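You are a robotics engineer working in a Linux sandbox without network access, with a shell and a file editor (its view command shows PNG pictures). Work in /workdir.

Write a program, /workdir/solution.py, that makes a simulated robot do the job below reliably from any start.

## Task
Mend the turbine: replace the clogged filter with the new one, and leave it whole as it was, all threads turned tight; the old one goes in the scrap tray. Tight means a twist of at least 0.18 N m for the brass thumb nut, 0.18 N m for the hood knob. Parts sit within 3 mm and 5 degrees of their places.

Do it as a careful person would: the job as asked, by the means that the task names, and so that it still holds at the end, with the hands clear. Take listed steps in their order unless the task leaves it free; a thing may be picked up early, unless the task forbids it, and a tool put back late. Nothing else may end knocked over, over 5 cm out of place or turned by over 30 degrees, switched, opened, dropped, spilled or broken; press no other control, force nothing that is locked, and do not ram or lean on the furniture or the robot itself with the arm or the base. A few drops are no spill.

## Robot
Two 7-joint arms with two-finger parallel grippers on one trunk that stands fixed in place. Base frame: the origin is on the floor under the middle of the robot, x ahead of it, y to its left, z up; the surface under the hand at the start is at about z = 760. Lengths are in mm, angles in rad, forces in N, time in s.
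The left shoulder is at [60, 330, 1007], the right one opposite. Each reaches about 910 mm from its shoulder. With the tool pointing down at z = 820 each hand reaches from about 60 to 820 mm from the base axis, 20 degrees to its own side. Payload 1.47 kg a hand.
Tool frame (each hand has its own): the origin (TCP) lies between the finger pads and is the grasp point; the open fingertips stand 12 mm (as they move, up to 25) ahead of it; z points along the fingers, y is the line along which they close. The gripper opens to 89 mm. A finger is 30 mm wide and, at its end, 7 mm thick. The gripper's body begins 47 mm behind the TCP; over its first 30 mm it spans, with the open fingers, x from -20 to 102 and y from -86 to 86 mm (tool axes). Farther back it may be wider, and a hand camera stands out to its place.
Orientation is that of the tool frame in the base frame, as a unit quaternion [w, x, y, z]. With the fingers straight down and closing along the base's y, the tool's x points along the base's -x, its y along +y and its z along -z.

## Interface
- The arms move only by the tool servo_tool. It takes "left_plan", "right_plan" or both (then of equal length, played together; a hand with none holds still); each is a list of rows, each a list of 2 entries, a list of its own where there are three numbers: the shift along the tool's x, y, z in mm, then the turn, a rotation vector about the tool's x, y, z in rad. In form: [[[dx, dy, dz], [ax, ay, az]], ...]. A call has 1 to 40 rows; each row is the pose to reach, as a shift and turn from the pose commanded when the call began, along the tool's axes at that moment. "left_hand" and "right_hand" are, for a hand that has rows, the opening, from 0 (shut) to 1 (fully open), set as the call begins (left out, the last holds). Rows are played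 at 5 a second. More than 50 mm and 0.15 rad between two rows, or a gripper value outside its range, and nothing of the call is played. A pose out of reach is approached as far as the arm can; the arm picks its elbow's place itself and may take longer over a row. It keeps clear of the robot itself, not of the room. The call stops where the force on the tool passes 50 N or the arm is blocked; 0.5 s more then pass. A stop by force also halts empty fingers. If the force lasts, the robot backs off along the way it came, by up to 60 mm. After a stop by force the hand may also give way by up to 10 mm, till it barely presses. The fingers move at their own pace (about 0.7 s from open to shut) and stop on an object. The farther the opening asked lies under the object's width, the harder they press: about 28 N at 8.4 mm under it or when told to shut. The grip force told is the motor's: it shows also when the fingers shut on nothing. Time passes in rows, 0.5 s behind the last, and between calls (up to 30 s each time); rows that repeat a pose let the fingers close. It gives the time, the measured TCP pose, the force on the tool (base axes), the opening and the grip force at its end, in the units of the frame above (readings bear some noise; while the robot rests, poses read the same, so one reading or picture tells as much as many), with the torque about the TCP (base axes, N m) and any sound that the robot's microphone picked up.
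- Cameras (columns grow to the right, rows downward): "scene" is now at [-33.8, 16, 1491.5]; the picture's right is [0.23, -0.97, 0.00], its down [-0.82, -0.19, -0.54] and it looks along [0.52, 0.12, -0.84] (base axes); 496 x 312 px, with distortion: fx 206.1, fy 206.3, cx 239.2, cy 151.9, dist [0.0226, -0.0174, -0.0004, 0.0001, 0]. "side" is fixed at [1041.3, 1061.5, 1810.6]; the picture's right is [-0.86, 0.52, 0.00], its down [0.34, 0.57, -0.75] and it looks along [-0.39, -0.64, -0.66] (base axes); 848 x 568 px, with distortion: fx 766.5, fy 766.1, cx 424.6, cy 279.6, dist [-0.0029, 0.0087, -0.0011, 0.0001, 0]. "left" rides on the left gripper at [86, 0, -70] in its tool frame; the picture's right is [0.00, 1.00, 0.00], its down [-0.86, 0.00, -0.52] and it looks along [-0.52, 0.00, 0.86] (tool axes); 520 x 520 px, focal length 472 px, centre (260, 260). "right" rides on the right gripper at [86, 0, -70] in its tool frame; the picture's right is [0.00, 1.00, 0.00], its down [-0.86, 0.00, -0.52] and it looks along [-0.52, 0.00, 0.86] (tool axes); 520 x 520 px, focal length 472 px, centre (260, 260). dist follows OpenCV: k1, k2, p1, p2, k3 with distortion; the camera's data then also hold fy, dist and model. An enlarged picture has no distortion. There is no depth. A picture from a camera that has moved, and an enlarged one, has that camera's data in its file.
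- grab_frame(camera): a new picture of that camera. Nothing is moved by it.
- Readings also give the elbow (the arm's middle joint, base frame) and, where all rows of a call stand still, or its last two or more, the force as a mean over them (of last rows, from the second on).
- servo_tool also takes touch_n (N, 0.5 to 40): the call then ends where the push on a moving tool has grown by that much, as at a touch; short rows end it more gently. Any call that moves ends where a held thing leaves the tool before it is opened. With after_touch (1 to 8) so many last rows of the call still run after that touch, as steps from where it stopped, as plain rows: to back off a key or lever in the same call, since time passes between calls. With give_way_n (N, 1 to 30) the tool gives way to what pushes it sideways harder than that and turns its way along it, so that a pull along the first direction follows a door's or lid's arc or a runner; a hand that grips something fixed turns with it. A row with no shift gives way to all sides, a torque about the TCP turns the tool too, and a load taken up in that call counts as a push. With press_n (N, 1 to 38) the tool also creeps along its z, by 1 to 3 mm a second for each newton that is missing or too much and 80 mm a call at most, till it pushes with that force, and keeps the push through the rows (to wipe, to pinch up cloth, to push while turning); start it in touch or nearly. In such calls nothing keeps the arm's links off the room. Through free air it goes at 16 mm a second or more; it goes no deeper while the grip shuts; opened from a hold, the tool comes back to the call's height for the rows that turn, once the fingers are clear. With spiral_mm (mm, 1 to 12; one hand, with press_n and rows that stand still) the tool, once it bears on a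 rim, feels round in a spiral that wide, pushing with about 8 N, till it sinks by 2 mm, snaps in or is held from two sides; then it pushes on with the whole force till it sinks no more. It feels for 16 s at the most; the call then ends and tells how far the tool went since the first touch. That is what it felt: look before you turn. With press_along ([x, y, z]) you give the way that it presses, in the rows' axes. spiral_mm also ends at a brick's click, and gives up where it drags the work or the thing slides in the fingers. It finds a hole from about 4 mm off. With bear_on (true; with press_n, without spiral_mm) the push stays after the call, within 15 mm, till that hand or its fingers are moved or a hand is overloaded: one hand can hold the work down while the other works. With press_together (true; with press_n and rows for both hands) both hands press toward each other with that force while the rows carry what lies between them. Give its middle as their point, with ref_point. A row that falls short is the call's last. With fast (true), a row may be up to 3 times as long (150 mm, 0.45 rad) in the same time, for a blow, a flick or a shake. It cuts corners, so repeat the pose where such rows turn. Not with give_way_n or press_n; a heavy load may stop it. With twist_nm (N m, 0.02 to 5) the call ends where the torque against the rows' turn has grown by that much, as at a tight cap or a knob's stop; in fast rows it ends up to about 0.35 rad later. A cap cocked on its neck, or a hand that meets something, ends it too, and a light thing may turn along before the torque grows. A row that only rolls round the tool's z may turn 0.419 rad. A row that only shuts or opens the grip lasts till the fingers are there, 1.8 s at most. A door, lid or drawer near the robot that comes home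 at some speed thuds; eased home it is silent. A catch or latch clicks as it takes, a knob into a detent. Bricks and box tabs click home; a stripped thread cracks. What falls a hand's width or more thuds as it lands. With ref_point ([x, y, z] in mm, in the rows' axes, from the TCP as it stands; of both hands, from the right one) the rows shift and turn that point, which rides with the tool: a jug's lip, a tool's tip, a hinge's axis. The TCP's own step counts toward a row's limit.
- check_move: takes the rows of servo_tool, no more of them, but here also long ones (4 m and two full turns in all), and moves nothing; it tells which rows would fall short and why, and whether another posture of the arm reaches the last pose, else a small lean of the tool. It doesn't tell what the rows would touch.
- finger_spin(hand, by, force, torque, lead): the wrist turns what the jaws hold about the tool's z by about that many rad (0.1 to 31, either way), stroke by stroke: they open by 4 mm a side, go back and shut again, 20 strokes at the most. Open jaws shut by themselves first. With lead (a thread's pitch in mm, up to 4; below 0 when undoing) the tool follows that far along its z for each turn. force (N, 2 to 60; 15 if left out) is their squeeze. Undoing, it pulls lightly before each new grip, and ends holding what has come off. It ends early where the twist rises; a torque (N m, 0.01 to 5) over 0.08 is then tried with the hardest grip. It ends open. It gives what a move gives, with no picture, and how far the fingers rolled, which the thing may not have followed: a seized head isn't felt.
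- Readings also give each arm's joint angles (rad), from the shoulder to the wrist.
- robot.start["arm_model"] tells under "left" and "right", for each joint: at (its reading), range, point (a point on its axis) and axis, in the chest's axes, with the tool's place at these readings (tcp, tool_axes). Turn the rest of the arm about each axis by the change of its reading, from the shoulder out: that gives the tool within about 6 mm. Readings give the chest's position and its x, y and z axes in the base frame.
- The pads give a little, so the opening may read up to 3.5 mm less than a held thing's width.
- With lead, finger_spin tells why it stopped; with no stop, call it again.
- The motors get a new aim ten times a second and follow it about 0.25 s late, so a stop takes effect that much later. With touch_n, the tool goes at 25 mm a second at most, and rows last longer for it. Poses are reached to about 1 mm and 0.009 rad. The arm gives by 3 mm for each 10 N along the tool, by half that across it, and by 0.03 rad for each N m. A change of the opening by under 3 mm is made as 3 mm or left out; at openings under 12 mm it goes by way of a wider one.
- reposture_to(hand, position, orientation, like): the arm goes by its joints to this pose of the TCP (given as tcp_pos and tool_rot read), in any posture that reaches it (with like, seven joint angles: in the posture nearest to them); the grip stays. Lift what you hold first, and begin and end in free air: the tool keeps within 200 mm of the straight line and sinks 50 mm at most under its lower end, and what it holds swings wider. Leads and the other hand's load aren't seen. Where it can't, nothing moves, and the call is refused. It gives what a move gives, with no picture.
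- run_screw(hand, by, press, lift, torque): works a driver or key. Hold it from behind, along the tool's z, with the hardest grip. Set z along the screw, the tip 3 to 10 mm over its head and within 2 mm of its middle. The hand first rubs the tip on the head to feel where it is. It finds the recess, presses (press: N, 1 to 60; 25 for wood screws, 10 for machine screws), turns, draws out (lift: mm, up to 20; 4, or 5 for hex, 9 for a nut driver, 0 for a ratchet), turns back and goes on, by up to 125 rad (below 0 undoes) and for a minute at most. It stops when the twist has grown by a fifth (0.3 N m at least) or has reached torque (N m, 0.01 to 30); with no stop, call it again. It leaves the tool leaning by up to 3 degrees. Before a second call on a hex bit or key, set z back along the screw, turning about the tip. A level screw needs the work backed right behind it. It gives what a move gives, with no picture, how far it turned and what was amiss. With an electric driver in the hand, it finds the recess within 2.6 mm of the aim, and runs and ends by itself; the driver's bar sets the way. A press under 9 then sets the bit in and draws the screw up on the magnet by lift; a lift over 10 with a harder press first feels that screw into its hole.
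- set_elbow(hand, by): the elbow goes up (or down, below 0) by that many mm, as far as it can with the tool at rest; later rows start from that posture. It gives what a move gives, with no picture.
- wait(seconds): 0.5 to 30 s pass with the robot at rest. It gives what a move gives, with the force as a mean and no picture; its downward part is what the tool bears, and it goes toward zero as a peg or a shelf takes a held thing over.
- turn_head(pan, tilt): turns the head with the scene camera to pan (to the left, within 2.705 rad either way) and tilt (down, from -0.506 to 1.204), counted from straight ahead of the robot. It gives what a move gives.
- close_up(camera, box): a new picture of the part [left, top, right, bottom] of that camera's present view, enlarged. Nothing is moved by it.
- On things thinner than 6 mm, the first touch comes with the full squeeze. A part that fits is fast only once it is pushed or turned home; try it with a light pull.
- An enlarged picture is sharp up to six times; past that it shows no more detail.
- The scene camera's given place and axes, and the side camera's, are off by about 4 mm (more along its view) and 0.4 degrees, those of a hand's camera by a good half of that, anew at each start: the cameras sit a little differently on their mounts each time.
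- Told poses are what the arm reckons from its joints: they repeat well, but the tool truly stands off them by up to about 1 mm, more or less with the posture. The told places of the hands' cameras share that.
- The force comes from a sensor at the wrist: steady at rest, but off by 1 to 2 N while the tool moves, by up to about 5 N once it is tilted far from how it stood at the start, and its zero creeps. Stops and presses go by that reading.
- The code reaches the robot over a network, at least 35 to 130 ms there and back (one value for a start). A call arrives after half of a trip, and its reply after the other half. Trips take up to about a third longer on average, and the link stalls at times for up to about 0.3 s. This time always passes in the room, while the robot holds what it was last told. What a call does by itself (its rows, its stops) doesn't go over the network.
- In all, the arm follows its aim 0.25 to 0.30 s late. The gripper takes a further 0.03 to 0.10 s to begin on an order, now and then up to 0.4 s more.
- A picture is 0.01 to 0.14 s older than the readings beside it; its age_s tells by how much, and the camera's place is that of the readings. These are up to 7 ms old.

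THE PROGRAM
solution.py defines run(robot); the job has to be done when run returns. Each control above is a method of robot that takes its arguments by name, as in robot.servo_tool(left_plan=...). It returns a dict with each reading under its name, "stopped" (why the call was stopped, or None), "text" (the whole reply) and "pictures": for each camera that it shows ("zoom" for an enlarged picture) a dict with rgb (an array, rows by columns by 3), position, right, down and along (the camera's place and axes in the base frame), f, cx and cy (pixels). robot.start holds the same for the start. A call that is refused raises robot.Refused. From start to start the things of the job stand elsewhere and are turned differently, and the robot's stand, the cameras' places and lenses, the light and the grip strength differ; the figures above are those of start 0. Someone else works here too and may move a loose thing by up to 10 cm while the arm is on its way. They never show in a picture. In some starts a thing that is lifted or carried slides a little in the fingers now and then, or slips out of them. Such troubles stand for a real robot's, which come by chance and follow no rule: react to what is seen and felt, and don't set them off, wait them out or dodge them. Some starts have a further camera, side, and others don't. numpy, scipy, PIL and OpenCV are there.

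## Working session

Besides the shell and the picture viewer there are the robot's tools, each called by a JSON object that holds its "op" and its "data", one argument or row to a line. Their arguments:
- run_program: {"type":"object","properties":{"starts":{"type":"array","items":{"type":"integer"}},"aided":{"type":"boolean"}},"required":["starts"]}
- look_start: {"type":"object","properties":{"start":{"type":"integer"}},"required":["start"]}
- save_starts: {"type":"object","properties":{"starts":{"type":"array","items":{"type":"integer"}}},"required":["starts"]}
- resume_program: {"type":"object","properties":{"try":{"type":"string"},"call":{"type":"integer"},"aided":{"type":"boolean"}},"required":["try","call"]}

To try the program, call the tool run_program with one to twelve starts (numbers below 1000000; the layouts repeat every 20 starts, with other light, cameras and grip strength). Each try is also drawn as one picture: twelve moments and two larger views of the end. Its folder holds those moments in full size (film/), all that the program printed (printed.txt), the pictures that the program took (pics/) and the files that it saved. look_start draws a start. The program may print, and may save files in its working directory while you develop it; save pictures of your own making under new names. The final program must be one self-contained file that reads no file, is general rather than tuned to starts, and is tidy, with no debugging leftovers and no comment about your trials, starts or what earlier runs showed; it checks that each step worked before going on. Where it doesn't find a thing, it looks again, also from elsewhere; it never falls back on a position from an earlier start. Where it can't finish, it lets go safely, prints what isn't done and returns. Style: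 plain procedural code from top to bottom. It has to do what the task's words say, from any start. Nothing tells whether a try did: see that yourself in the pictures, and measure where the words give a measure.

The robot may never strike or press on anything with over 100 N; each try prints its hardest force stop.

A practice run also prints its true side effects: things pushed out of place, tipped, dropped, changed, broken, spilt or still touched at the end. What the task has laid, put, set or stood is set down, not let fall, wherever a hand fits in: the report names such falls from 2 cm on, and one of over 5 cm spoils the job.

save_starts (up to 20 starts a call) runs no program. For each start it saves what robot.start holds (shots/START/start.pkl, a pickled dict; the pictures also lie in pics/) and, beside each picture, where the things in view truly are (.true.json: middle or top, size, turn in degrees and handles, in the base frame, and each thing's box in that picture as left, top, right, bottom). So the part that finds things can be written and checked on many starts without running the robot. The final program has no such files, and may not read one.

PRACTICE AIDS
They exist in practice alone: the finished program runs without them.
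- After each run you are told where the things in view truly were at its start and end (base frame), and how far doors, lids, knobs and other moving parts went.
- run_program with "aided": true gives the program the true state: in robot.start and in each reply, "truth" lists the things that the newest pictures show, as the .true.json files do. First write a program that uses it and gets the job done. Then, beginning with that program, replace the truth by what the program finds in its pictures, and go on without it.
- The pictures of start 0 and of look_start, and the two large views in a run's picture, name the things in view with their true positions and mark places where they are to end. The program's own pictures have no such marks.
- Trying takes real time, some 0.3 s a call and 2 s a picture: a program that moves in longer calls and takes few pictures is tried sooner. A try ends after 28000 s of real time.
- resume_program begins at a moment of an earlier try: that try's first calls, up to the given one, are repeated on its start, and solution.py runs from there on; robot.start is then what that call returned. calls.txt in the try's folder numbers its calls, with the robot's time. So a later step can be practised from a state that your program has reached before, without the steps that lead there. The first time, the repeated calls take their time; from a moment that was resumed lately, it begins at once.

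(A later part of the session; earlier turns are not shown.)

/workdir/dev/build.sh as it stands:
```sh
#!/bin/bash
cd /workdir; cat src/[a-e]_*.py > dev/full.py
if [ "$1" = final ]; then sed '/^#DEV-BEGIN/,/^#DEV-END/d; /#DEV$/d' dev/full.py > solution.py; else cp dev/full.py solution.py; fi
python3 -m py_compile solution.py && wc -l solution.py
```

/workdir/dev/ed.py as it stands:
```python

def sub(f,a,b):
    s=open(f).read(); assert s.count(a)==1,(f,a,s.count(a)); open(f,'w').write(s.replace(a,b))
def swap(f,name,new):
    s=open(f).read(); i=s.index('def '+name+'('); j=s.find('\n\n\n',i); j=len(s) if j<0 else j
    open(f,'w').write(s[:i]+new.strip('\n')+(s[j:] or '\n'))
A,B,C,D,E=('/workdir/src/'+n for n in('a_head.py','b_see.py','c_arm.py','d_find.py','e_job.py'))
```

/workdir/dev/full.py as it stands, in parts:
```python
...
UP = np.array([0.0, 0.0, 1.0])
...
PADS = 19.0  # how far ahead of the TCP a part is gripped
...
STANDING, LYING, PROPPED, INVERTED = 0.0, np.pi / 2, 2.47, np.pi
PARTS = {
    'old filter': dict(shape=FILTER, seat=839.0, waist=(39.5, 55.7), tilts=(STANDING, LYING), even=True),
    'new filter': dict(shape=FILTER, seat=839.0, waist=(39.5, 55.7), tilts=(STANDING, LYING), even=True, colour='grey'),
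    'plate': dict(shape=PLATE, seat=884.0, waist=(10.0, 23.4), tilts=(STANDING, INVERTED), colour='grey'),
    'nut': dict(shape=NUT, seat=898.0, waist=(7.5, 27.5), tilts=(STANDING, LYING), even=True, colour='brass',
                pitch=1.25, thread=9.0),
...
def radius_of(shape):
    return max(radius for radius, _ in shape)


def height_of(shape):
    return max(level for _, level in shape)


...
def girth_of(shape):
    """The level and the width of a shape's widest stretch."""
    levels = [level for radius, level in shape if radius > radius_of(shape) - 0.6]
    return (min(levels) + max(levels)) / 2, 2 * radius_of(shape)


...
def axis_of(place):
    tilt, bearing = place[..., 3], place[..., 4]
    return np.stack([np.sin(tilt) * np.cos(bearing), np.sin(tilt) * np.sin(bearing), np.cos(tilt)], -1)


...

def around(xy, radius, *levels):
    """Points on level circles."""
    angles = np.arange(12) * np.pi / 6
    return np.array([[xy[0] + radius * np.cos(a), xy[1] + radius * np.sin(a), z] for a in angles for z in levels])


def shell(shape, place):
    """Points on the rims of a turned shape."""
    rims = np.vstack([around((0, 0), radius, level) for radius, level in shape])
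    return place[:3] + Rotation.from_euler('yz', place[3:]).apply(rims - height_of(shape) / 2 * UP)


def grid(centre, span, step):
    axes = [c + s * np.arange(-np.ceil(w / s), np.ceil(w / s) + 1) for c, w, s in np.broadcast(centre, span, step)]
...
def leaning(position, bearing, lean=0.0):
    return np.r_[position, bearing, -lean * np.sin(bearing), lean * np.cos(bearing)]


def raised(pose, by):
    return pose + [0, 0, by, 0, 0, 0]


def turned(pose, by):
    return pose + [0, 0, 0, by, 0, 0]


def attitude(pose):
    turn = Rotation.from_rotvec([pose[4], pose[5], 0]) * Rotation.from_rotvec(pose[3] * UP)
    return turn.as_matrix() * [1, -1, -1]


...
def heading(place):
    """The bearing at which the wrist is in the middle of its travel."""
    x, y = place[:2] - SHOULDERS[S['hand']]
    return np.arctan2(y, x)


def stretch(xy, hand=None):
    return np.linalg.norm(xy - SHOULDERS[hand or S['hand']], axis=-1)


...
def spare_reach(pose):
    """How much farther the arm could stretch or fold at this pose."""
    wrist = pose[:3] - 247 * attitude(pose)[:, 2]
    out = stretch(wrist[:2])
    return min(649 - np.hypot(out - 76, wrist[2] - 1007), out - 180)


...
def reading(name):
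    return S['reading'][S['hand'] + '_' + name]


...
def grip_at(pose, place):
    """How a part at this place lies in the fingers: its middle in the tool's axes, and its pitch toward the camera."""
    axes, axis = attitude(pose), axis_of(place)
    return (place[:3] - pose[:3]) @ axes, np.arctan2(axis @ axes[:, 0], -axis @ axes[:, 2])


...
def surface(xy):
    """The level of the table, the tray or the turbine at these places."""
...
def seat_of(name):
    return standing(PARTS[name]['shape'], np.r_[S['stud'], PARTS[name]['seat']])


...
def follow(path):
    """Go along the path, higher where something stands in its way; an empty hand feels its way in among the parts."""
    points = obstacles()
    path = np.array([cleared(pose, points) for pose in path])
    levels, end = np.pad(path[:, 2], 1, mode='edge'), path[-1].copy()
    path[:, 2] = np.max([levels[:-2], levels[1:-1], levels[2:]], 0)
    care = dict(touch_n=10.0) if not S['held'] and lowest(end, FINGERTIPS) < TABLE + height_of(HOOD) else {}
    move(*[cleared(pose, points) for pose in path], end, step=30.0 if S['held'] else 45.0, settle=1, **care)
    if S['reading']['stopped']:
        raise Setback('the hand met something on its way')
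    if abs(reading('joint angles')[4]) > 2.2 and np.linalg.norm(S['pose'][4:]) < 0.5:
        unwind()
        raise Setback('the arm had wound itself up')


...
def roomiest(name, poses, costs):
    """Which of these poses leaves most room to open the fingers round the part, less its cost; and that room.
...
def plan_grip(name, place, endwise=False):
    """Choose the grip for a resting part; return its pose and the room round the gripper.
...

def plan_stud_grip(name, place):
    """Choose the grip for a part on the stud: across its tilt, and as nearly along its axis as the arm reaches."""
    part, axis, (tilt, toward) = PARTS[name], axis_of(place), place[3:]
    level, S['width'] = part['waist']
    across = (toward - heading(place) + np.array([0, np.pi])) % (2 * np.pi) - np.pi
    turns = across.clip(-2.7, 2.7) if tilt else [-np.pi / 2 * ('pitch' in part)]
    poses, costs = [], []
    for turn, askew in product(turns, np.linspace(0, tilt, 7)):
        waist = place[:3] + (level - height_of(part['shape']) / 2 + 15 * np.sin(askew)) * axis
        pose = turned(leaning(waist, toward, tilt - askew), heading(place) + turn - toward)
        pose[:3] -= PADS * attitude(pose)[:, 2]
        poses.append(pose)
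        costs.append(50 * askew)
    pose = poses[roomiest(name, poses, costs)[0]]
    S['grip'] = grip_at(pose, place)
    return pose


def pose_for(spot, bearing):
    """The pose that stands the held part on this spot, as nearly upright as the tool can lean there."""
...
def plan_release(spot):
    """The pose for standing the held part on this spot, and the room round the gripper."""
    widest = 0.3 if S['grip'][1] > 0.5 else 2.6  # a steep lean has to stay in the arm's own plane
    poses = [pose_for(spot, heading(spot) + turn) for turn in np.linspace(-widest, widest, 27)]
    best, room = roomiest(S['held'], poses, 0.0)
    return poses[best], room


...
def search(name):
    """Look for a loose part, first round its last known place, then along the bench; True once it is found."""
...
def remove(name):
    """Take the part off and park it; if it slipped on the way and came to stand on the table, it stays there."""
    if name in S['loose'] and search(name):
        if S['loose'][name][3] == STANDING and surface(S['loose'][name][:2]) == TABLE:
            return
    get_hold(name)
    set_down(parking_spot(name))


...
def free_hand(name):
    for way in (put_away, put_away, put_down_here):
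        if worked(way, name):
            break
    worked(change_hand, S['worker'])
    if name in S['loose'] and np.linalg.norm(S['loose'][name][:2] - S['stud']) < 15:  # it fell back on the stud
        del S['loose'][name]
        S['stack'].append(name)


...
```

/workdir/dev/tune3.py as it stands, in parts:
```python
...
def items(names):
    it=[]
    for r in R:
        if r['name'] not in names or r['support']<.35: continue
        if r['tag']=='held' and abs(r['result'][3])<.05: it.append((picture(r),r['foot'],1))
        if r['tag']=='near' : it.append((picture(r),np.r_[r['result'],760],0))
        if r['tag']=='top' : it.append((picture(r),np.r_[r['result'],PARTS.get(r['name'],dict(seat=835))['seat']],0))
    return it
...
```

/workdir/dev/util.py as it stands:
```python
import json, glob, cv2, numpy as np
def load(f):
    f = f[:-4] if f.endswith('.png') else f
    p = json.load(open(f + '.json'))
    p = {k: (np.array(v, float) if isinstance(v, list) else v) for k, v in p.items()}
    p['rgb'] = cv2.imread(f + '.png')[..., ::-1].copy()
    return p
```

```bash
cd /workdir; for r in 5080; do grep -v "   tilt " runs/063_start$r/log.txt | cut -c1-230 | awk '/INJECTED knob/{f=1} f' | head -70; done
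```

```text
#385 1228s INJECTED knob ['feel_to', 'put_on'] foot 943.11 off [-3.02 -0.01] [-0.62 -4.53  0.  ]
#385 1232s SETBACK the knob slipped from the fingers
   #386 1233s servo  [424.3, 64.8, 970.8] j 0.6 0.2 0.3 1.7 -0.1 1.2 -2.3 F [0.9, -0.1, 0.0] Tz -0.01 w 54.8  
   #387 1235s servo {'touch_n': 8.0} [424.0, 65.1, 995.5] j 0.6 0.2 0.3 1.7 -0.1 1.3 -2.3 F [1.1, -0.2, -0.2] Tz -0.02 w 54.8  {'heard': 'thud'}
   #388 1236s servo  [424.0, 65.0, 995.5] j 0.6 0.2 0.3 1.7 -0.1 1.3 -2.3 F [1.0, -0.2, -0.3] Tz -0.02 w 88.9  
   #389 1241s servo  [425.5, 70.3, 1045.1] j 0.7 0.2 0.1 1.5 -0.0 1.4 0.0 F [0.9, -0.1, 0.2] Tz -0.01 w 88.9  
#390 1241s case case pic 390 [426.35  69.44   0.  ] support 0.6 
   #391 1243s servo  [425.8, 69.1, 994.7] j 0.7 0.2 0.1 1.7 -0.0 1.2 0.0 F [1.0, -0.3, 0.1] Tz -0.01 w 88.9  
#392 1243s tip knob pic 392 [435.53  80.49 940.26] support 0.12 
   #393 1247s servo  [427.1, 69.3, 1044.8] j 0.8 0.2 0.0 1.5 0.0 1.4 1.2 F [0.9, -0.2, -0.1] Tz 0.0 w 88.9  
#394 1247s case case pic 394 [426.91  68.88  -0.  ] support 0.6 
   #395 1249s servo  [426.4, 68.6, 995.3] j 0.8 0.2 0.0 1.7 -0.0 1.2 1.2 F [1.0, -0.1, -0.1] Tz 0.0 w 88.9  
#396 1249s tip knob pic 396 [435.26  67.35 943.27] support 0.12 
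   #397 1254s servo  [426.7, 69.0, 1045.0] j 0.7 0.2 0.2 1.5 -0.0 1.4 -1.2 F [0.9, -0.2, -0.4] Tz -0.01 w 88.9  
#398 1254s case case pic 398 [425.23  70.38   0.  ] support 0.58 
   #399 1256s servo  [425.3, 70.7, 994.7] j 0.7 0.2 0.2 1.7 -0.0 1.2 -1.2 F [1.1, -0.1, -0.2] Tz 0.0 w 88.9  
#400 1256s tip knob pic 400 [421.    83.18 940.37] support 0.12 
   #401 1260s servo  [425.3, 71.2, 1045.0] j 0.7 0.2 0.1 1.5 -0.0 1.4 0.0 F [1.0, -0.2, 0.0] Tz -0.01 w 88.9  
#402 1260s case case pic 402 [426.35  69.82   0.  ] support 0.59 
   #403 1262s servo  [426.7, 69.3, 995.0] j 0.7 0.2 0.1 1.7 -0.0 1.2 0.0 F [1.1, -0.1, 0.1] Tz -0.02 w 88.9  
#404 1262s tip knob pic 404 [435.62  80.54 940.35] support 0.12 
   #405 1264s servo  [426.6, 69.4, 995.2] j 0.7 0.2 0.1 1.7 -0.0 1.2 0.0 F [1.2, 0.0, 0.1] Tz -0.02 w 88.9  
#406 1264s top knob pic 406 [427.57  72.29 931.44] support 0.06 
#407 1264s askew knob pic 407 [439.69  80.61 946.41   0.29  -2.74] support 0.19 
   #408 1271s servo  [426.3, 70.3, 995.0] j 0.7 0.2 0.2 1.7 -0.0 1.2 -1.2 F [1.3, 0.0, 0.0] Tz -0.02 w 88.9  
#409 1271s top knob pic 409 [424.7   69.79 934.75] support 0.07 
#410 1271s askew knob pic 410 [419.13  85.59 946.25   0.32  -1.18] support 0.19 
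   #411 1279s servo  [426.3, 69.8, 995.1] j 0.8 0.2 -0.0 1.7 0.0 1.2 1.2 F [1.2, -0.2, 0.1] Tz 0.0 w 88.9  
#412 1279s top knob pic 412 [425.73  67.54 936.47] support 0.07 
#413 1279s askew knob pic 413 [439.29  63.83 955.53   0.43  -1.21] support 0.18 
#414 1279s watch old filter pic 414 [ 443.22 -122.21  786.5     0.      0.  ] support 0.76 
   #415 1284s servo  [426.3, 69.8, 995.2] j 0.8 0.2 -0.0 1.7 0.0 1.2 1.2 F [1.2, -0.3, 0.2] Tz 0.0 w 88.9  
   #416 1287s servo  [446.9, 93.1, 1173.1] j 0.8 0.4 0.1 1.0 -0.1 1.7 0.0 F [1.1, -0.2, 0.2] Tz 0.01 w 88.9  
#417 1287s far knob pic 417 [456.1   22.55 849.6    1.57  -0.68] support 0.52 
#417 1287s other old filter pic 417 [ 443.22 -120.23  786.5     0.      0.  ] support 0.79 
   #418 1294s servo  [456.1, 22.8, 967.5] j 0.9 0.2 -0.2 1.8 0.0 1.1 2.4 F [1.2, -0.2, 0.1] Tz 0.0 w 88.9  
#419 1294s near knob pic 419 [454.8   24.99 843.5    3.14   0.  ] support 0.61 
#419 1294s grip pose knob [455.9   14.32 865.6   -1.47   0.6    0.06] (array([ 3.63,  0.  , 24.3 ]), np.float64(2.5415926535897935)) room 2.17
   #420 1296s servo  [456.1, 22.8, 967.6] j 0.9 0.2 -0.2 1.8 0.0 1.1 2.4 F [1.3, -0.1, 0.1] Tz 0.0 w 43.1  
   #421 1299s servo  [455.6, 14.4, 949.8] j 0.7 0.1 -0.2 2.1 0.8 0.8 1.5 F [0.8, -0.4, 0.6] Tz 0.07 w 43.1  
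   #422 1301s servo {'touch_n': 4.0} [456.2, 14.5, 932.2] j 0.7 0.1 -0.2 2.2 0.8 0.8 1.5 F [0.8, -0.9, 0.8] Tz 0.08 w 43.1 stopped in row 9 (right hand): the force on the tool changed by as much as was asked; the commanded pose no
#422 1301s SETBACK the fingers did not get round the knob
   #423 1302s servo  [456.2, 14.5, 932.2] j 0.7 0.1 -0.2 2.2 0.8 0.8 1.5 F [0.9, -0.5, 0.2] Tz 0.07 w 57.2  
   #424 1304s servo {'touch_n': 8.0} [455.9, 14.6, 957.4] j 0.7 0.0 -0.2 2.1 0.8 0.8 1.5 F [0.7, -0.6, 0.4] Tz 0.05 w 57.2  
   #425 1305s servo  [456.1, 14.7, 957.7] j 0.7 0.0 -0.2 2.1 0.8 0.8 1.5 F [0.9, -0.7, 0.3] Tz 0.07 w 88.9  
   #426 1310s servo  [425.8, 69.7, 1045.2] j 0.8 0.2 0.0 1.5 -0.0 1.4 0.0 F [1.0, -0.4, 0.0] Tz -0.01 w 88.9  
#427 1310s case case pic 427 [426.35  69.82   0.  ] support 0.61 
   #428 1312s servo  [425.7, 69.4, 994.5] j 0.8 0.2 0.0 1.7 -0.0 1.2 0.0 F [1.1, 0.0, -0.2] Tz -0.01 w 88.9  
#429 1312s tip tip pic 429 [425.76  69.66 942.  ] support 0.59 
#430 1312s watch old filter pic 430 [ 443.22 -122.21  786.5     0.      0.  ] support 0.76 
   #431 1314s servo  [425.6, 69.4, 994.9] j 0.8 0.2 0.0 1.7 -0.0 1.2 0.0 F [1.0, -0.2, 0.0] Tz -0.01 w 88.9  
   #432 1319s servo  [449.8, -29.8, 1075.5] j 0.8 0.0 -0.1 1.7 0.0 1.4 2.3 F [1.0, -0.1, 0.2] Tz 0.01 w 88.9  
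#433 1319s far knob pic 433 [454.8   24.21 843.5    3.14   0.  ] support 0.81 
#433 1319s other old filter pic 433 [465.85 -96.11 786.5    0.     0.  ] support 0.22 
   #434 1322s servo  [454.6, 24.7, 968.3] j 0.9 0.2 -0.2 1.8 0.0 1.2 2.4 F [1.1, -0.4, 0.1] Tz 0.0 w 88.9  
#435 1322s near knob pic 435 [454.8   24.86 843.5    3.14   0.  ] support 0.6 
#435 1322s grip pose knob [453.76  14.19 865.6   -1.67   0.6   -0.06] (array([ 3.63,  0.  , 24.3 ]), np.float64(2.5415926535897935)) room 1.81
   #436 1325s servo  [454.7, 23.6, 968.5] j 0.9 0.2 -0.2 1.8 0.0 1.2 2.4 F [0.8, -0.5, -0.1] Tz 0.0 w 42.9  
   #437 1327s servo  [454.0, 13.9, 957.7] j 0.8 -0.0 -0.2 2.2 0.8 0.7 1.7 F [0.6, -0.4, 0.5] Tz 0.06 w 42.9  
   #438 1330s servo {'touch_n': 4.0} [454.3, 14.3, 935.3] j 0.8 0.0 -0.2 2.3 0.8 0.6 1.6 F [0.6, -0.9, 1.4] Tz 0.08 w 42.9 stopped in row 10 (right hand): the force on the tool changed by as much as was asked; the commanded pose n
#438 1330s SETBACK the fingers did not get round the knob
   #439 1331s servo  [454.3, 14.3, 935.2] j 0.8 0.0 -0.2 2.3 0.8 0.6 1.6 F [0.8, -0.5, 0.5] Tz 0.07 w 56.8  
   #440 1333s servo {'touch_n': 8.0} [454.2, 14.4, 960.4] j 0.8 -0.0 -0.2 2.2 0.8 0.7 1.7 F [0.6, -0.4, 0.4] Tz 0.06 w 56.8  
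   #441 1334s servo  [454.2, 14.5, 960.4] j 0.8 -0.0 -0.2 2.2 0.8 0.7 1.7 F [0.6, -0.4, 0.3] Tz 0.06 w 88.9  
   #442 1339s servo  [425.5, 69.7, 1045.0] j 0.8 0.2 -0.0 1.5 0.0 1.4 -0.0 F [0.8, -0.5, 0.2] Tz 0.0 w 88.9  
#443 1339s case case pic 443 [426.33  69.66   0.  ] support 0.63 
   #444 1341s servo  [425.7, 69.7, 994.8] j 0.8 0.2 0.0 1.7 0.0 1.2 0.0 F [0.9, -0.6, 0.3] Tz -0.01 w 88.9  
#445 1341s tip tip pic 445 [425.95  69.66 942.  ] support 0.59 
#446 1341s watch old filter pic 446 [ 443.22 -122.21  786.5     0.      0.  ] support 0.76 
   #447 1343s servo  [425.8, 69.7, 995.2] j 0.8 0.2 0.0 1.7 0.0 1.2 0.0 F [0.9, -0.5, 0.3] Tz -0.01 w 88.9  
```

```bash
cd /workdir; grep -v "   tilt " runs/063_start5082/log.txt | cut -c1-230 | grep -n "INJECTED\|SETBACK\|askew\|set down"; echo; grep -v "   tilt " runs/063_start5084/log.txt | cut -c1-230 | grep -v servo | grep "INJECTED\|SETBACK\|askew\|set down\|survey\|near\|grip pose" | head -30; echo;  grep -v "   tilt " runs/063_start5081/log.txt | cut -c1-230 | grep "INJECTED\|SETBACK\|askew\|set down\|top hood"; echo; grep -v "   tilt " runs/063_start5089/log.txt | cut -c1-230 | grep "INJECTED\|SETBACK\|askew\|set down\|knob" | tail -40
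```

```text
51:#56 266s set down knob [ 451.44 -254.3   760.  ] dz 0.03 tilt 0.0
67:#75 286s INJECTED hood ['feel_to', 'lift_off_stud'] foot 894.5 off [0. 0.] [-1.29 -0.33  0.  ]
68:#75 293s SETBACK the hood slipped from the fingers
89:#95 328s set down hood [ 571.44 -266.3   760.  ] dz -0.21 tilt 0.0
117:#122 590s set down nut [ 487.44 -338.3   760.  ] dz 0.8 tilt 0.0
141:#145 633s set down plate [ 571.44 -398.3   760.  ] dz -0.54 tilt 0.0
167:#170 679s set down old filter [ 538.56 -118.55  764.  ] dz -0.11 tilt 0.0
310:#293 1076s INJECTED hood ['follow', 'carry'] foot 957.98 off [-14.   -13.33] [-0.75  0.1   0.  ]
311:#293 1085s SETBACK the hood slipped from the fingers
331:#312 1112s SETBACK the tip of the stud was not seen
351:#331 1138s SETBACK the tip of the stud was not seen
371:#350 1164s SETBACK the tip of the stud was not seen
391:#369 1191s SETBACK the tip of the stud was not seen
411:#388 1217s SETBACK the tip of the stud was not seen

#9 14s survey [574.35  78.33] 0.65 0.01 tray [ 589.38 -107.94    0.  ] 0.75 leaflet [557.1  465.33  -0.11] 0.73 filter [453.5   92.25 760.  ] 0.71
#56 261s set down knob [461.57 -50.61 760.  ] dz 0.05 tilt 0.0
#75 280s INJECTED hood ['feel_to', 'lift_off_stud'] foot 842.93 off [0. 0.] [ 0. -0.  0.]
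#75 284s SETBACK the hood slipped from the fingers
#95 316s set down hood [ 461.57 -170.61  760.  ] dz -0.14 tilt 0.0
#125 565s INJECTED nut ['feel_to', 'lift_off_stud'] foot 934.93 off [ 0.18 -0.15] [0. 0. 0.]
#125 570s SETBACK the nut slipped from the fingers
#156 648s set down nut [449.57 189.39 760.  ] dz 0.89 tilt 0.0
#178 671s INJECTED plate ['follow', 'carry'] foot 954.0 off [-14.67  -6.08] [-0.96 -1.16  0.  ]
#178 676s SETBACK the plate slipped from the fingers
#185 696s near plate pic 185 [479.47  -7.7  767.     3.14   0.  ] support 0.58 
#194 708s near plate pic 194 [479.25  -7.95 767.     3.14   0.  ] support 0.56 
#194 708s grip pose plate [474.03 -17.32 790.6   -2.08   0.52  -0.29] (array([ 4.47, -0.  , 25.54]), np.float64(2.5415926535897935)) room 10.99
#199 721s SETBACK there is no free place for the plate
#199 721s SETBACK there is no free place for the plate
#199 721s SETBACK there is no free place for the plate
#207 738s near plate pic 207 [479.7   -7.74 767.     3.14   0.  ] support 0.58 
#216 751s near plate pic 216 [479.41  -7.86 767.     3.14   0.  ] support 0.54 
#216 751s grip pose plate [474.2  -17.24 790.6   -2.08   0.52  -0.29] (array([ 4.47,  0.  , 25.54]), np.float64(2.5415926535897935)) room 10.84
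#221 763s SETBACK there is no free place for the plate
#221 763s SETBACK there is no free place for the plate
#221 763s SETBACK there is no free place for the plate
#229 781s near plate pic 229 [479.34  -7.57 767.     3.14   0.  ] support 0.57 
#238 793s near plate pic 238 [479.51  -7.75 767.     3.14   0.  ] support 0.58 
#238 793s grip pose plate [474.3  -17.12 790.6   -2.08   0.52  -0.29] (array([ 4.47, -0.  , 25.54]), np.float64(2.5415926535897935)) room 10.77
#243 805s SETBACK there is no free place for the plate
#243 805s SETBACK there is no free place for the plate
#243 805s SETBACK there is no free place for the plate
#251 823s near plate pic 251 [479.12  -7.71 767.     3.14   0.  ] support 0.57 
#260 835s near plate pic 260 [479.03  -7.8  767.     3.14   0.  ] support 0.57 

#56 269s set down knob [ 446.7  -254.65  760.  ] dz -0.42 tilt 0.0
#65 282s top hood pic 65 [524.4   71.67 835.  ] support 0.58 
#75 289s INJECTED hood ['feel_to', 'lift_off_stud'] foot 934.17 off [0. 0.] [0.86 0.25 0.  ]
#75 298s SETBACK the hood slipped from the fingers
#84 307s top hood pic 84 [524.13  71.27 835.12] support 0.59 
#95 333s set down hood [ 566.7  -266.65  760.  ] dz -0.35 tilt 0.0
#123 634s set down nut [ 482.7  -350.65  760.  ] dz 1.17 tilt 0.0
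#146 676s set down plate [ 578.7  -398.65  760.  ] dz -0.63 tilt 0.0
#171 721s set down old filter [ 542.26 -118.33  764.  ] dz -0.33 tilt 0.0
#234 846s INJECTED plate ['feel_to', 'put_on'] foot 923.08 off [-0.44 -2.37] [-0.  0.  0.]
#234 853s SETBACK the plate slipped from the fingers
#325 1165s INJECTED hood ['feel_to', 'put_on'] foot 937.19 off [ 1.82 -0.2 ] [-3.71  0.19  0.  ]
#325 1170s SETBACK the hood slipped from the fingers
#346 1198s top hood pic 346 [523.1   72.78 862.19] support 0.18 
#347 1198s askew hood pic 347 [522.29  71.73 909.64   0.18  -2.85] support 0.62 
#355 1220s SETBACK the hood does not lift off the stud
#357 1223s SETBACK the hood does not lift off the stud
#363 1237s set down hood [ 566.7  -266.65  760.  ] dz -0.64 tilt 0.0
#397 1299s top hood pic 397 [524.96  71.72 835.44] support 0.56 

#511 1794s far knob pic 511 [ 501.72 -117.27  775.36    1.84    1.22] support 0.14 
#514 1801s far knob pic 514 [ 391.47 -116.19  768.5     0.      0.  ] support 0.0 
#517 1808s far knob pic 517 [ 582.7  -117.27  775.3     2.06    1.33] support 0.23 
#519 1815s near knob pic 519 [ 586.29 -131.75  778.6     1.57    0.11] support 0.32 
#522 1832s near knob pic 522 [ 582.53 -130.52  778.6     1.57    1.56] support 0.33 
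#524 1840s near knob pic 524 [ 575.62 -131.01  780.35    1.3     1.56] support 0.32 
#526 1845s near knob pic 526 [ 581.87 -144.26  779.99    1.37    3.18] support 0.34 
#529 1854s far knob pic 529 [ 582.52 -114.21  774.6     1.57    0.38] support 0.26 
#532 1874s near knob pic 532 [ 582.43 -128.43  778.6     1.57    1.55] support 0.36 
#534 1880s near knob pic 534 [ 579.41 -145.19  779.79    1.41   -0.01] support 0.34 
#536 1890s near knob pic 536 [ 576.57 -131.97  780.87    1.1    -0.6 ] support 0.32 
#538 1898s near knob pic 538 [ 560.69 -134.47  778.6     1.57   -0.45] support 0.24 
#541 1906s far knob pic 541 [ 573.35 -115.44  775.34    1.82    1.56] support 0.18 
#543 1917s near knob pic 543 [ 586.17 -129.92  778.6     1.57    0.15] support 0.35 
#545 1927s near knob pic 545 [ 579.61 -144.89  779.82    1.4    -0.01] support 0.34 
#547 1937s near knob pic 547 [ 577.81 -132.46  780.85    1.11   -0.61] support 0.32 
#549 1945s near knob pic 549 [ 581.58 -136.36  778.6     1.57    0.07] support 0.24 
#551 1953s scan knob pic 551 [ 569.97 -128.45  780.59    0.85   -0.19] support 0.44 
#552 1953s scan knob pic 552 [ 569.97 -128.46  780.59    0.85   -0.19] support 0.48 
#553 1953s scan knob pic 553 [554.91 112.47 773.44   2.48   0.19] support 0.14 
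#554 1953s scan knob pic 554 [ 379.07 -538.37  774.6     1.57   -2.5 ] support 0.16 
#555 1953s scan knob pic 555 [ 418.13 -700.99  774.6     1.57    1.2 ] support 0.18 
#558 1993s far knob pic 558 [ 580.73 -180.84  778.6     1.57   -1.75] support 0.31 
#560 2011s near knob pic 560 [ 580.3  -176.2   778.6     1.57   -1.96] support 0.27 
#563 2022s far knob pic 563 [ 576.17 -190.14  778.6     1.57   -0.03] support 0.43 
#565 2043s near knob pic 565 [ 584.22 -201.96  779.37    1.84    3.12] support 0.33 
#567 2053s near knob pic 567 [ 579.54 -191.76  780.71    1.19   -1.86] support 0.35 
#570 2069s near knob pic 570 [ 594.2  -205.32  774.39    2.3    -3.15] support 0.36 
#572 2079s near knob pic 572 [ 577.44 -214.12  779.41    1.89    1.58] support 0.47 
#575 2085s far knob pic 575 [ 581.1  -142.68  778.6     1.57    0.  ] support 0.31 
#577 2105s near knob pic 577 [ 580.27 -159.39  778.6     1.57    1.67] support 0.31 
#579 2113s near knob pic 579 [ 563.99 -144.34  778.6     1.57    0.91] support 0.29 
#581 2123s near knob pic 581 [ 556.95 -131.74  778.6     1.57    1.6 ] support 0.31 
#583 2132s near knob pic 583 [ 545.84 -131.04  779.25    1.78    1.55] support 0.29 
#586 2139s far knob pic 586 [ 576.35 -189.4   778.6     1.57   -0.01] support 0.44 
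#588 2161s near knob pic 588 [ 584.32 -202.22  779.36    1.84   -3.16] support 0.33 
#590 2170s near knob pic 590 [ 580.12 -190.71  780.7     1.2    -1.84] support 0.36 
#593 2186s near knob pic 593 [ 594.33 -205.02  774.41    2.29   -3.14] support 0.36 
#596 2198s near knob pic 596 [ 578.37 -199.81  780.83    1.13   -1.6 ] support 0.39 
#596 2198s SETBACK neither hand can find and reach the knob
```

```bash
cd /workdir; grep -v "   tilt " runs/063_start5080/log.txt | cut -c1-230 | awk '/^#446/{f=1} f' | grep -v "case case\|tip tip\|watch" | tail -52; python3 dev/rec.py 400 4 063_start5080:419,435,433 063_start5082:298 2>&1 | tail -3; ls runs/063_start5080/pics | tail -8
```

```text
   #456 1362s servo {'touch_n': 8.0} [454.5, 16.5, 962.2] j 0.8 0.0 -0.2 2.2 0.5 0.7 1.9 F [0.7, -0.4, 0.3] Tz 0.04 w 57.6  
   #457 1363s servo  [454.5, 16.6, 962.1] j 0.8 0.0 -0.2 2.2 0.5 0.7 2.0 F [0.7, -0.7, 0.6] Tz 0.04 w 88.9  
   #458 1368s servo  [425.3, 70.0, 1045.2] j 0.8 0.2 -0.0 1.6 0.0 1.4 0.0 F [0.8, -0.4, 0.4] Tz 0.0 w 88.9  
   #460 1371s servo  [425.8, 69.3, 995.1] j 0.8 0.2 -0.0 1.7 0.0 1.2 0.0 F [0.9, -0.5, 0.6] Tz -0.01 w 88.9  
   #463 1372s servo  [425.9, 69.3, 995.3] j 0.8 0.2 -0.0 1.7 0.0 1.2 0.0 F [1.1, -0.5, 0.6] Tz -0.01 w 88.9  
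   #464 1377s servo  [449.3, -30.2, 1074.8] j 0.8 0.0 -0.2 1.7 0.0 1.4 2.3 F [1.1, -0.4, 0.5] Tz 0.0 w 88.9  
#465 1377s far knob pic 465 [454.83  24.24 843.5    3.14   0.  ] support 0.81 
#465 1377s other old filter pic 465 [476.54 -94.86 786.5    0.     0.  ] support 0.22 
   #466 1381s servo  [455.0, 24.7, 967.6] j 1.0 0.2 -0.2 1.8 0.1 1.1 2.4 F [0.9, -0.6, 0.6] Tz 0.0 w 88.9  
#467 1381s near knob pic 467 [454.93  24.86 843.5    3.14   0.  ] support 0.61 
#467 1381s grip pose knob [451.78  14.61 865.6   -1.87   0.57  -0.18] (array([ 3.63, -0.  , 24.3 ]), np.float64(2.5415926535897935)) room 1.83
   #468 1384s servo  [455.0, 24.7, 967.8] j 1.0 0.2 -0.2 1.8 0.1 1.1 2.4 F [0.7, -0.5, 0.5] Tz -0.01 w 43.1  
   #469 1386s servo  [451.3, 14.8, 961.9] j 0.9 -0.1 -0.3 2.3 0.7 0.5 2.0 F [0.7, -0.4, 1.0] Tz 0.07 w 43.1  
   #470 1389s servo {'touch_n': 4.0} [452.3, 14.9, 938.5] j 0.9 -0.0 -0.3 2.3 0.8 0.5 1.9 F [0.4, -0.9, 1.7] Tz 0.05 w 43.1 stopped in row 11 (right hand): the force on the tool changed by as much as was asked; the commanded pose 
#470 1389s SETBACK the fingers did not get round the knob
   #471 1390s servo  [452.3, 14.9, 938.3] j 0.9 -0.0 -0.3 2.3 0.8 0.5 1.9 F [0.5, -0.5, 0.9] Tz 0.05 w 57.2  
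   #472 1392s servo {'touch_n': 8.0} [451.8, 14.7, 963.1] j 0.9 -0.1 -0.3 2.3 0.7 0.5 2.0 F [0.5, -0.3, 0.6] Tz 0.03 w 57.2  
   #473 1393s servo  [451.7, 14.7, 963.1] j 0.9 -0.1 -0.2 2.3 0.7 0.5 1.9 F [0.7, -0.5, 0.9] Tz 0.06 w 88.9  
   #474 1398s servo  [425.3, 70.7, 1044.9] j 0.9 0.2 -0.1 1.5 0.0 1.4 -0.0 F [1.1, -0.5, 0.2] Tz 0.0 w 88.9  
   #476 1401s servo  [425.2, 69.6, 994.2] j 0.9 0.2 -0.1 1.7 0.0 1.2 -0.0 F [0.9, -0.4, 0.6] Tz 0.0 w 88.9  
   #479 1402s servo  [425.3, 69.6, 994.5] j 0.9 0.2 -0.1 1.7 0.0 1.2 -0.0 F [0.9, -0.4, 0.6] Tz 0.0 w 88.9  
   #480 1407s servo  [449.5, -29.7, 1075.5] j 0.9 0.0 -0.2 1.7 0.0 1.4 2.3 F [0.7, -0.3, 0.4] Tz 0.0 w 88.9  
#481 1407s far knob pic 481 [454.93  24.34 843.5    3.14   0.  ] support 0.81 
#481 1407s other old filter pic 481 [468.58 -94.86 786.5    0.     0.  ] support 0.22 
   #482 1411s servo  [455.1, 23.8, 967.4] j 0.9 0.2 -0.2 1.8 0.0 1.2 2.4 F [0.8, -0.4, 0.5] Tz -0.01 w 88.9  
#483 1411s near knob pic 483 [454.96  24.96 843.5    3.14   0.  ] support 0.6 
#483 1411s grip pose knob [460.13  15.56 865.6   -1.07   0.53   0.29] (array([ 3.63,  0.  , 24.3 ]), np.float64(2.5415926535897935)) room 1.5
   #484 1414s servo  [455.0, 24.0, 967.6] j 0.9 0.2 -0.2 1.8 0.0 1.2 2.4 F [0.9, -0.3, 0.6] Tz 0.0 w 43.1  
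   #485 1416s servo  [460.2, 15.2, 909.4] j 0.6 0.3 -0.1 2.0 0.7 1.1 1.1 F [0.7, -0.6, 0.7] Tz 0.03 w 43.1  
   #486 1420s servo {'touch_n': 4.0} [460.3, 15.9, 865.6] j 0.6 0.3 -0.1 2.0 0.8 1.0 1.1 F [1.1, -0.4, 0.8] Tz 0.06 w 43.1  
   #487 1421s servo  [460.4, 15.9, 865.8] j 0.6 0.3 -0.1 2.0 0.8 1.0 1.1 F [0.9, -0.4, 0.8] Tz 0.05 w 29.9  
   #488 1422s servo  [460.5, 15.6, 883.6] j 0.6 0.3 -0.1 2.0 0.8 1.0 1.1 F [1.0, -0.5, 0.6] Tz 0.05 w 29.9  
   #489 1431s servo  [455.2, -267.5, 803.9] j 2.5 1.9 -0.8 2.7 2.7 0.4 -0.4 F [0.5, -0.6, 0.4] Tz 0.07 w 29.9  
   #490 1432s servo  [455.1, -267.5, 803.9] j 2.5 1.9 -0.8 2.7 2.7 0.4 -0.4 F [0.5, -0.7, 0.2] Tz 0.08 w 29.9  
   #491 1434s servo {'touch_n': 3.0} [455.8, -268.1, 785.3] j 2.5 1.9 -0.8 2.7 2.8 0.4 -0.4 F [0.4, -0.8, 0.5] Tz 0.09 w 29.9  
#491 1434s set down knob [ 479.22 -272.02  760.  ] dz -1.0 tilt 1.34
   #492 1435s servo  [455.8, -268.1, 785.4] j 2.5 1.9 -0.8 2.7 2.8 0.4 -0.4 F [0.3, -0.9, 0.7] Tz 0.11 w 44.0  
   #493 1437s servo {'touch_n': 8.0} [455.7, -268.2, 810.7] j 2.5 1.9 -0.8 2.7 2.7 0.4 -0.4 F [0.5, -0.8, 0.3] Tz 0.1 w 44.0  
   #494 1438s servo  [455.7, -268.2, 810.7] j 2.5 1.9 -0.8 2.7 2.7 0.4 -0.4 F [0.4, -0.8, 0.3] Tz 0.1 w 88.9  
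   #495 1441s servo  [448.7, -259.2, 882.4] j 2.3 2.1 -1.5 2.9 2.0 1.3 -1.2 F [0.5, -0.6, 0.4] Tz 0.05 w 88.9  
#496 1441s far knob pic 496 [ 480.8  -271.35  774.6     1.57   -0.19] support 0.68 
#496 1441s other old filter pic 496 [ 517.94 -176.8   782.5     0.      0.  ] support 0.08 
   #497 1443s servo {'touch_n': 10.0} [448.6, -259.2, 882.3] j 2.3 2.1 -1.5 2.9 2.0 1.3 -1.2 F [0.6, -0.6, 0.4] Tz 0.05 w 88.9  
#498 1443s near knob pic 498 [ 480.8  -271.13  774.6     1.57   -0.18] support 0.61 
#498 1443s grip pose knob [ 473.76 -269.84  792.75   -0.18   -0.05   -0.3 ] (array([ 1.48, -0.  , 19.46]), np.float64(1.8707963267948966)) room 40.52
   #499 1445s servo  [448.6, -259.2, 882.3] j 2.3 2.1 -1.5 2.9 2.0 1.3 -1.2 F [0.5, -0.6, 0.3] Tz 0.05 w 43.1  
   #500 1446s servo {'touch_n': 10.0} [448.6, -259.2, 882.3] j 2.3 2.1 -1.5 2.9 2.0 1.3 -1.2 F [0.5, -0.6, 0.4] Tz 0.05 w 43.1  
   #501 1447s servo {'touch_n': 4.0} [448.6, -259.2, 882.3] j 2.3 2.1 -1.5 2.9 2.0 1.3 -1.2 F [0.5, -0.6, 0.3] Tz 0.05 w 43.1  
#501 1447s SETBACK the fingers did not get round the knob
   #502 1448s servo  [448.6, -259.2, 882.3] j 2.3 2.1 -1.5 2.9 2.0 1.3 -1.2 F [0.6, -0.6, 0.4] Tz 0.04 w 57.2  
   #503 1449s servo {'touch_n': 8.0} [448.6, -259.2, 882.3] j 2.3 2.1 -1.5 2.9 2.0 1.3 -1.2 F [0.5, -0.5, 0.5] Tz 0.04 w 57.2  
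   #504 1450s servo  [448.6, -259.2, 882.3] j 2.3 2.1 -1.5 2.9 2.0 1.3 -1.2 F [0.6, -0.5, 0.4] Tz 0.04 w 57.2  
521_right.json
521_right.png
523_zoom.json
523_zoom.png
536_right.json
536_right.png
538_zoom.json
538_zoom.png
```

```bash
cd /workdir; grep -v "   tilt " runs/063_start5081/log.txt | cut -c1-230 | awk '/^#347/{f=1} f' | head -22; echo; python3 - <<'EOF'
import glob,re,collections
mx=[]
for f in glob.glob('/workdir/runs/05[3-5]_*/log.txt')+glob.glob('/workdir/runs/063_*/log.txt'):
    m=0;m5=0
    for l in open(f):
        g=re.search(r'\] j ((?:-?\d\.\d ){7})',l)
        if g:
            j=list(map(float,g.group(1).split())); m=max(m,j[3]); m5=max(m5,abs(j[4]))
    mx.append((m,m5,f.split('/')[-2]))
print(sorted(mx)[-14:])
EOF
cat > /tmp/t.py <<'EOF'
import sys,pickle,os,numpy as np
os.chdir('/tmp'); sys.path.insert(0,'/workdir/dev')
import full as F
snap,m=pickle.load(open('/workdir/runs/063_start5084/snap.pkl','rb'))
S=F.S; S.update(snap[199],map=m); print(S['held'],S['loose'],S['grip'],S['stack'],S['edge'],S['hand'])
S['held']='plate'; S['loose'].pop('plate',None)
spots,extent=m[:,:2],m[:,2]
for hand in ('left','right'):
  S['hand']=hand
  reach=np.maximum(F.stretch(spots),F.stretch(spots,'left'))
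  ok=(extent>40)&(F.surface(spots)==760)&(reach<690)
  for o,p in S['loose'].items(): ok&=np.linalg.norm(spots-p[:2],axis=1)-27.75-F.radius_of(F.PARTS[o]['shape'])>5
  print(hand,ok.sum())
  for s in spots[ok]:
    p,room=F.plan_release(np.r_[s,760]); print(s,round(room,1),round(F.spare_reach(F.raised(p,60))),p)
EOF
python3 /tmp/t.py | cut -c1-300 | head -80
```

```text
#347 1198s askew hood pic 347 [522.29  71.73 909.64   0.18  -2.85] support 0.62 
#348 1198s watch knob pic 348 [ 447.23 -254.53  768.5     0.      0.  ] support 0.76 
#349 1198s watch old filter pic 349 [ 542.56 -118.63  786.5     0.      0.  ] support 0.81 
   #350 1208s servo  [525.3, 71.7, 995.3] j 0.5 0.5 0.3 1.3 -0.2 1.4 0.1 F [-0.3, -0.4, -0.6] Tz -0.03 w 53.5  
   #351 1209s servo  [513.7, 69.0, 991.5] j 0.5 0.4 0.3 1.4 -0.1 1.3 0.5 F [0.0, -1.0, -0.9] Tz -0.02 w 53.5  
   #352 1211s servo {'touch_n': 4.0} [513.8, 69.2, 971.4] j 0.5 0.5 0.3 1.4 -0.1 1.2 0.5 F [-0.4, -0.5, -0.6] Tz -0.03 w 53.5  
   #353 1213s servo  [513.8, 69.2, 971.6] j 0.5 0.5 0.3 1.4 -0.1 1.2 0.5 F [-0.3, -0.4, -0.6] Tz -0.02 w 39.3  
   #354 1216s servo {'touch_n': 10.0} [527.7, 72.5, 987.0] j 0.6 0.7 0.3 1.0 -0.1 1.6 0.5 F [-0.2, -0.4, -1.4] Tz -0.04 w 39.3  
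   #355 1220s servo {'touch_n': 10.0} [526.8, 72.3, 1052.6] j 0.6 0.9 0.2 0.4 -0.1 2.0 0.5 F [-0.3, -0.4, -1.4] Tz -0.04 w 39.3  
#355 1220s SETBACK the hood does not lift off the stud
   #356 1222s servo {'touch_n': 5.0} [524.4, 70.5, 1057.5] j 0.6 0.9 0.2 0.5 -0.1 1.9 0.4 F [-0.3, -0.4, -1.6] Tz -0.03 w 39.3  
   #357 1223s servo {'touch_n': 10.0} [523.5, 69.4, 1059.9] j 0.6 0.8 0.1 0.5 -0.0 1.9 0.4 F [-0.2, -0.2, -1.3] Tz -0.03 w 39.3  
#357 1223s SETBACK the hood does not lift off the stud
   #358 1225s servo {'touch_n': 5.0} [523.3, 69.1, 1064.0] j 0.7 0.9 0.1 0.4 -0.0 2.0 0.4 F [-0.3, -0.5, -1.4] Tz -0.05 w 39.3  
   #359 1226s servo {'touch_n': 10.0} [523.4, 69.3, 1061.3] j 0.7 0.8 0.1 0.5 -0.0 1.9 0.4 F [0.1, -0.5, -1.3] Tz -0.04 w 39.3  
   #360 1233s servo  [566.3, -263.3, 882.8] j 0.3 0.3 -0.1 1.9 -0.1 1.0 -1.1 F [-0.3, -0.4, -1.2] Tz -0.03 w 39.3  
#361 1233s held hood pic 361 [-5.6  -1.    0.35 -0.15] support 0.57 
   #362 1235s servo  [567.7, -266.5, 883.2] j 0.3 0.3 -0.1 1.9 -0.1 1.0 -1.1 F [-0.3, -0.1, -1.3] Tz -0.02 w 39.3  
   #363 1237s servo {'touch_n': 3.0} [568.3, -266.4, 871.5] j 0.2 0.3 -0.1 1.9 -0.1 1.0 -1.1 F [-0.1, -0.5, -0.6] Tz -0.02 w 39.3 stopped in row 8 (right hand): the force on the tool changed by as much as was asked; the commanded 
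#363 1237s set down hood [ 566.7  -266.65  760.  ] dz -0.64 tilt 0.0
   #364 1238s servo  [568.4, -266.4, 871.5] j 0.2 0.3 -0.1 1.9 -0.1 1.0 -1.1 F [-0.2, -0.4, -0.5] Tz -0.02 w 53.5  
   #365 1240s servo {'touch_n': 8.0} [567.5, -266.8, 896.7] j 0.2 0.3 -0.1 1.9 -0.1 1.0 -1.1 F [-0.1, -0.6, -0.5] Tz -0.03 w 53.5  

[(2.7, 0.7, '053_start5046'), (2.7, 0.7, '053_start5062'), (2.7, 0.8, '054_start174'), (2.7, 0.9, '053_start5017'), (2.7, 0.9, '054_start166'), (2.7, 1.0, '053_start153'), (2.7, 1.1, '063_start5088'), (2.8, 0.3, '053_start5045'), (2.8, 0.4, '055_start185'), (2.8, 0.8, '053_start5025'), (2.8, 0.8, '063_start5085'), (2.8, 1.1, '054_start170'), (2.9, 0.8, '054_start5045'), (3.0, 2.8, '063_start5080')]
plate {'new filter': array([453.69,  83.58, 782.5 ,   0.  ,   0.  ]), 'knob': array([461.57, -50.69, 768.55,   0.  ,   3.04]), 'hood': array([ 461.77, -170.44,  809.36,    0.  ,   -1.43]), 'nut': array([449.81, 189.88, 767.29,   0.  ,   1.56])} (array([ 4.47, -0.  , 25.54]), np.float64(2.54159265358
left 6
[449.57 -98.61] 1.7 148 [437.04 -76.05 795.01  -1.06  -1.14  -0.63]
[449.57  -2.61] 0.0 68 [429.94  14.14 795.01  -0.71  -0.84  -0.99]
[461.57 -98.61] 2.7 146 [445.73 -78.24 795.01  -0.91  -1.03  -0.8 ]
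[473.57 -98.61] 3.0 152 [456.52 -79.24 795.01  -0.85  -0.98  -0.86]
[497.57 201.39] 0.0 12 [472.81 208.66 795.01  -0.29  -0.37  -1.25]
[509.57 201.39] 0.0 24 [484.76 208.48 795.01  -0.28  -0.36  -1.25]
right 5
[449.57 -98.61] 14.3 32 [ 424.62 -105.22  795.01    0.26    0.33   -1.26]
[449.57  -2.61] 0.6 77 [433.66 -22.93 795.01   0.91   1.02  -0.8 ]
[461.57 -98.61] 8.3 25 [ 437.64 -108.29  795.01    0.38    0.49   -1.21]
[473.57 -98.61] 0.2 38 [ 449.31 -107.43  795.01    0.35    0.44   -1.22]
[497.57 201.39] 0.0 245 [481.16 181.47 795.01   0.88   1.    -0.83]
```

```bash
cd /workdir; python3 - <<'EOF'
import glob,re,collections
mx=[]
for f in glob.glob('/workdir/runs/0[456]*_*/log.txt'):
    m5=0
    for l in open(f):
        g=re.search(r'\] j ((?:-?\d\.\d ){7})',l)
        if g:
            j=list(map(float,g.group(1).split())); m5=max(m5,abs(j[4]))
    mx.append((m5,f.split('/')[-2]))
print(sorted(mx)[-25:], len(mx))
EOF
```

```text
[(0.8, '053_start5025'), (0.8, '054_start162'), (0.8, '054_start174'), (0.8, '054_start5045'), (0.8, '063_start5084'), (0.8, '063_start5085'), (0.8, '063_start5086'), (0.9, '040_start105'), (0.9, '044_start117'), (0.9, '048_start141'), (0.9, '053_start5017'), (0.9, '054_start166'), (0.9, '055_start197'), (1.0, '040_start107'), (1.0, '044_start114'), (1.0, '053_start153'), (1.1, '040_start100'), (1.1, '048_start157'), (1.1, '054_start170'), (1.1, '063_start5088'), (1.1, '063_start5089'), (1.2, '048_start133'), (1.3, '048_start160'), (1.4, '048_start140'), (2.8, '063_start5080')] 96
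```

```bash
cd /workdir; cp -r src old/src_063; python3 - <<'EOF'
import sys; sys.path.insert(0,'/workdir/dev')
from ed import *
swap(C,'plan_stud_grip','''
def plan_stud_grip(name, place):
    """Choose the grip for a part on the stud: across its tilt, and as nearly along its axis as the arm reaches."""
    part, axis, (tilt, toward) = PARTS[name], axis_of(place), place[3:]
    level, S['width'] = part['waist']
    across = (toward - heading(place) + np.array([0, np.pi])) % (2 * np.pi) - np.pi
    poses = []
    for turn in across.clip(-2.7, 2.7) if tilt else [-np.pi / 2 * ('pitch' in part)]:
        for askew in np.linspace(0, tilt, 7):
            waist = place[:3] + (level - height_of(part['shape']) / 2 + 15 * np.sin(askew)) * axis
            pose = turned(leaning(waist, toward, tilt - askew), heading(place) + turn - toward)
            pose[:3] -= PADS * attitude(pose)[:, 2]
            if spare_reach(raised(pose, 30)) > 8:
                break
        poses.append(pose)
    pose = poses[roomiest(name, poses, 0.0)[0]]
    S['grip'] = grip_at(pose, place)
    return pose
''')
swap(B,'around','''
def around(xy, radius, *levels):
    """Points on level circles."""
    angles = np.arange(24) * np.pi / 12
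    return np.array([[xy[0] + radius * np.cos(a), xy[1] + radius * np.sin(a), z] for a in angles for z in levels])
''')
swap(B,'shell','''
def shell(shape, place):
    """Points on the rims of a turned shape and on its widest wall."""
    wall = [(radius_of(shape), level) for level in np.arange(15, 2 * girth_of(shape)[0], 15)]
    rims = np.vstack([around((0, 0), radius, level) for radius, level in shape + wall])
    return place[:3] + Rotation.from_euler('yz', place[3:]).apply(rims - height_of(shape) / 2 * UP)
''')
sub(C,"if abs(reading('joint angles')[4]) > 2.2 and np.linalg.norm(S['pose'][4:]) < 0.5:","if abs(reading('joint angles')[4]) > 1.8 and np.linalg.norm(end[4:]) < 0.5:")
sub(E,"""    if name in S['loose'] and np.linalg.norm(S['loose'][name][:2] - S['stud']) < 15:  # it fell back on the stud
        del S['loose'][name]
""","""    if name in S['loose'] and np.linalg.norm(S['loose'][name][:2] - S['stud']) < radius_of(PARTS[name]['shape']) + 2:
        del S['loose'][name]  # it fell over the stud, so that is where to look first
""")
sub(E,"""if S['loose'][name][3] == STANDING and surface""","""if S['loose'][name][3] in (STANDING, INVERTED) and surface""")
sub(E,"and came to stand on the table, it stays there","and rests firmly on the table, it stays there")
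EOF
sed -n '/^def free_hand/,/^def attempt/p;/^def remove/,/^def hold_up/p' src/e_job.py; dev/build.sh
cat > /tmp/t.py <<'EOF'
import sys,pickle,os,time,numpy as np
os.chdir('/tmp'); sys.path.insert(0,'/workdir/dev')
import full as F
S=F.S
for n in F.PARTS: print(n,F.girth_of(F.PARTS[n]['shape']),len(F.shell(F.PARTS[n]['shape'],np.zeros(5))))
snap,m=pickle.load(open('/workdir/runs/059_start210/snap.pkl','rb'))
S.update(snap[390],map=m,blocked=[])
for pl in ([480.73,135.12,899.66,.44,1.22],[480,125,899.66,.15,1.22],[470,110,899.66,.44,-2],list(F.seat_of('hood'))):
    p=F.plan_stud_grip('hood',np.array(pl)); print(p,F.S['grip'],F.spare_reach(p),F.spare_reach(F.raised(p,60)), F.heading(p))
snap,m=pickle.load(open('/workdir/runs/063_start5081/snap.pkl','rb'))
S.update(snap[349],map=m); print(F.plan_stud_grip('hood',np.array([522.29,71.73,909.64,0.18,-2.85])),S['grip'])
snap,m=pickle.load(open('/workdir/runs/063_start5080/snap.pkl','rb'))
S.update(snap[419],map=m); t=time.time(); print(F.plan_grip('knob',np.array([454.8,24.99,843.5,np.pi,0])),S['grip'],time.time()-t)
EOF
python3 /tmp/t.py
```

```text
def remove(name):
    """Take the part off and park it; if it slipped on the way and rests firmly on the table, it stays there."""
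    if name in S['loose'] and search(name):
        if S['loose'][name][3] in (STANDING, INVERTED) and surface(S['loose'][name][:2]) == TABLE:
            return
    get_hold(name)
    set_down(parking_spot(name))


def hold_upright(name):
def free_hand(name):
    for way in (put_away, put_away, put_down_here):
        if worked(way, name):
            break
    worked(change_hand, S['worker'])
    if name in S['loose'] and np.linalg.norm(S['loose'][name][:2] - S['stud']) < radius_of(PARTS[name]['shape']) + 2:
        del S['loose'][name]  # it fell over the stud, so that is where to look first
        S['stack'].append(name)


def attempt(step, name):
1471 solution.py
old filter (22.5, 55.7) 240
new filter (22.5, 55.7) 240
plate (1.5, 55.5) 168
nut (6.4, 27.2) 96
hood (42.075, 75.0) 336
knob (6.95, 29.2) 120
[488.07 155.18 961.02   1.22  -0.07   0.03] (array([-16.81,  -0.  ,  62.76]), np.float64(0.3666666666666667)) 27.88099659176271 6.013426045776555 0.8478500604410758
[483.11 133.49 959.48   1.22  -0.14   0.05] (array([ 0. , -0. , 60.5]), np.float64(2.4420699469585225e-17)) 30.98973269951341 9.358269603476515 0.8309155665850267
[459.28  86.57 954.4    1.14   0.4   -0.18] (array([ 0. ,  0. , 60.5]), np.float64(2.956778411391455e-17)) 211.35404191167942 184.63105077550597 0.8065900131886141
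[475.9  119.49 945.     0.82   0.     0.  ] (array([ 0. ,  0. , 60.5]), np.float64(0.0)) 81.6098127104226 59.31226515001879 0.8241957074711579
[511.92  68.62 969.16   0.29   0.05  -0.17] (array([ 0. ,  0. , 60.5]), np.float64(-4.162746586500068e-18))
(array([459.97,  15.59, 865.6 ,  -1.07,   0.53,   0.29]), np.float64(1.5212311106267449)) (array([ 3.63, -0.  , 24.3 ]), np.float64(2.541592653589793)) 0.22901558876037598
```

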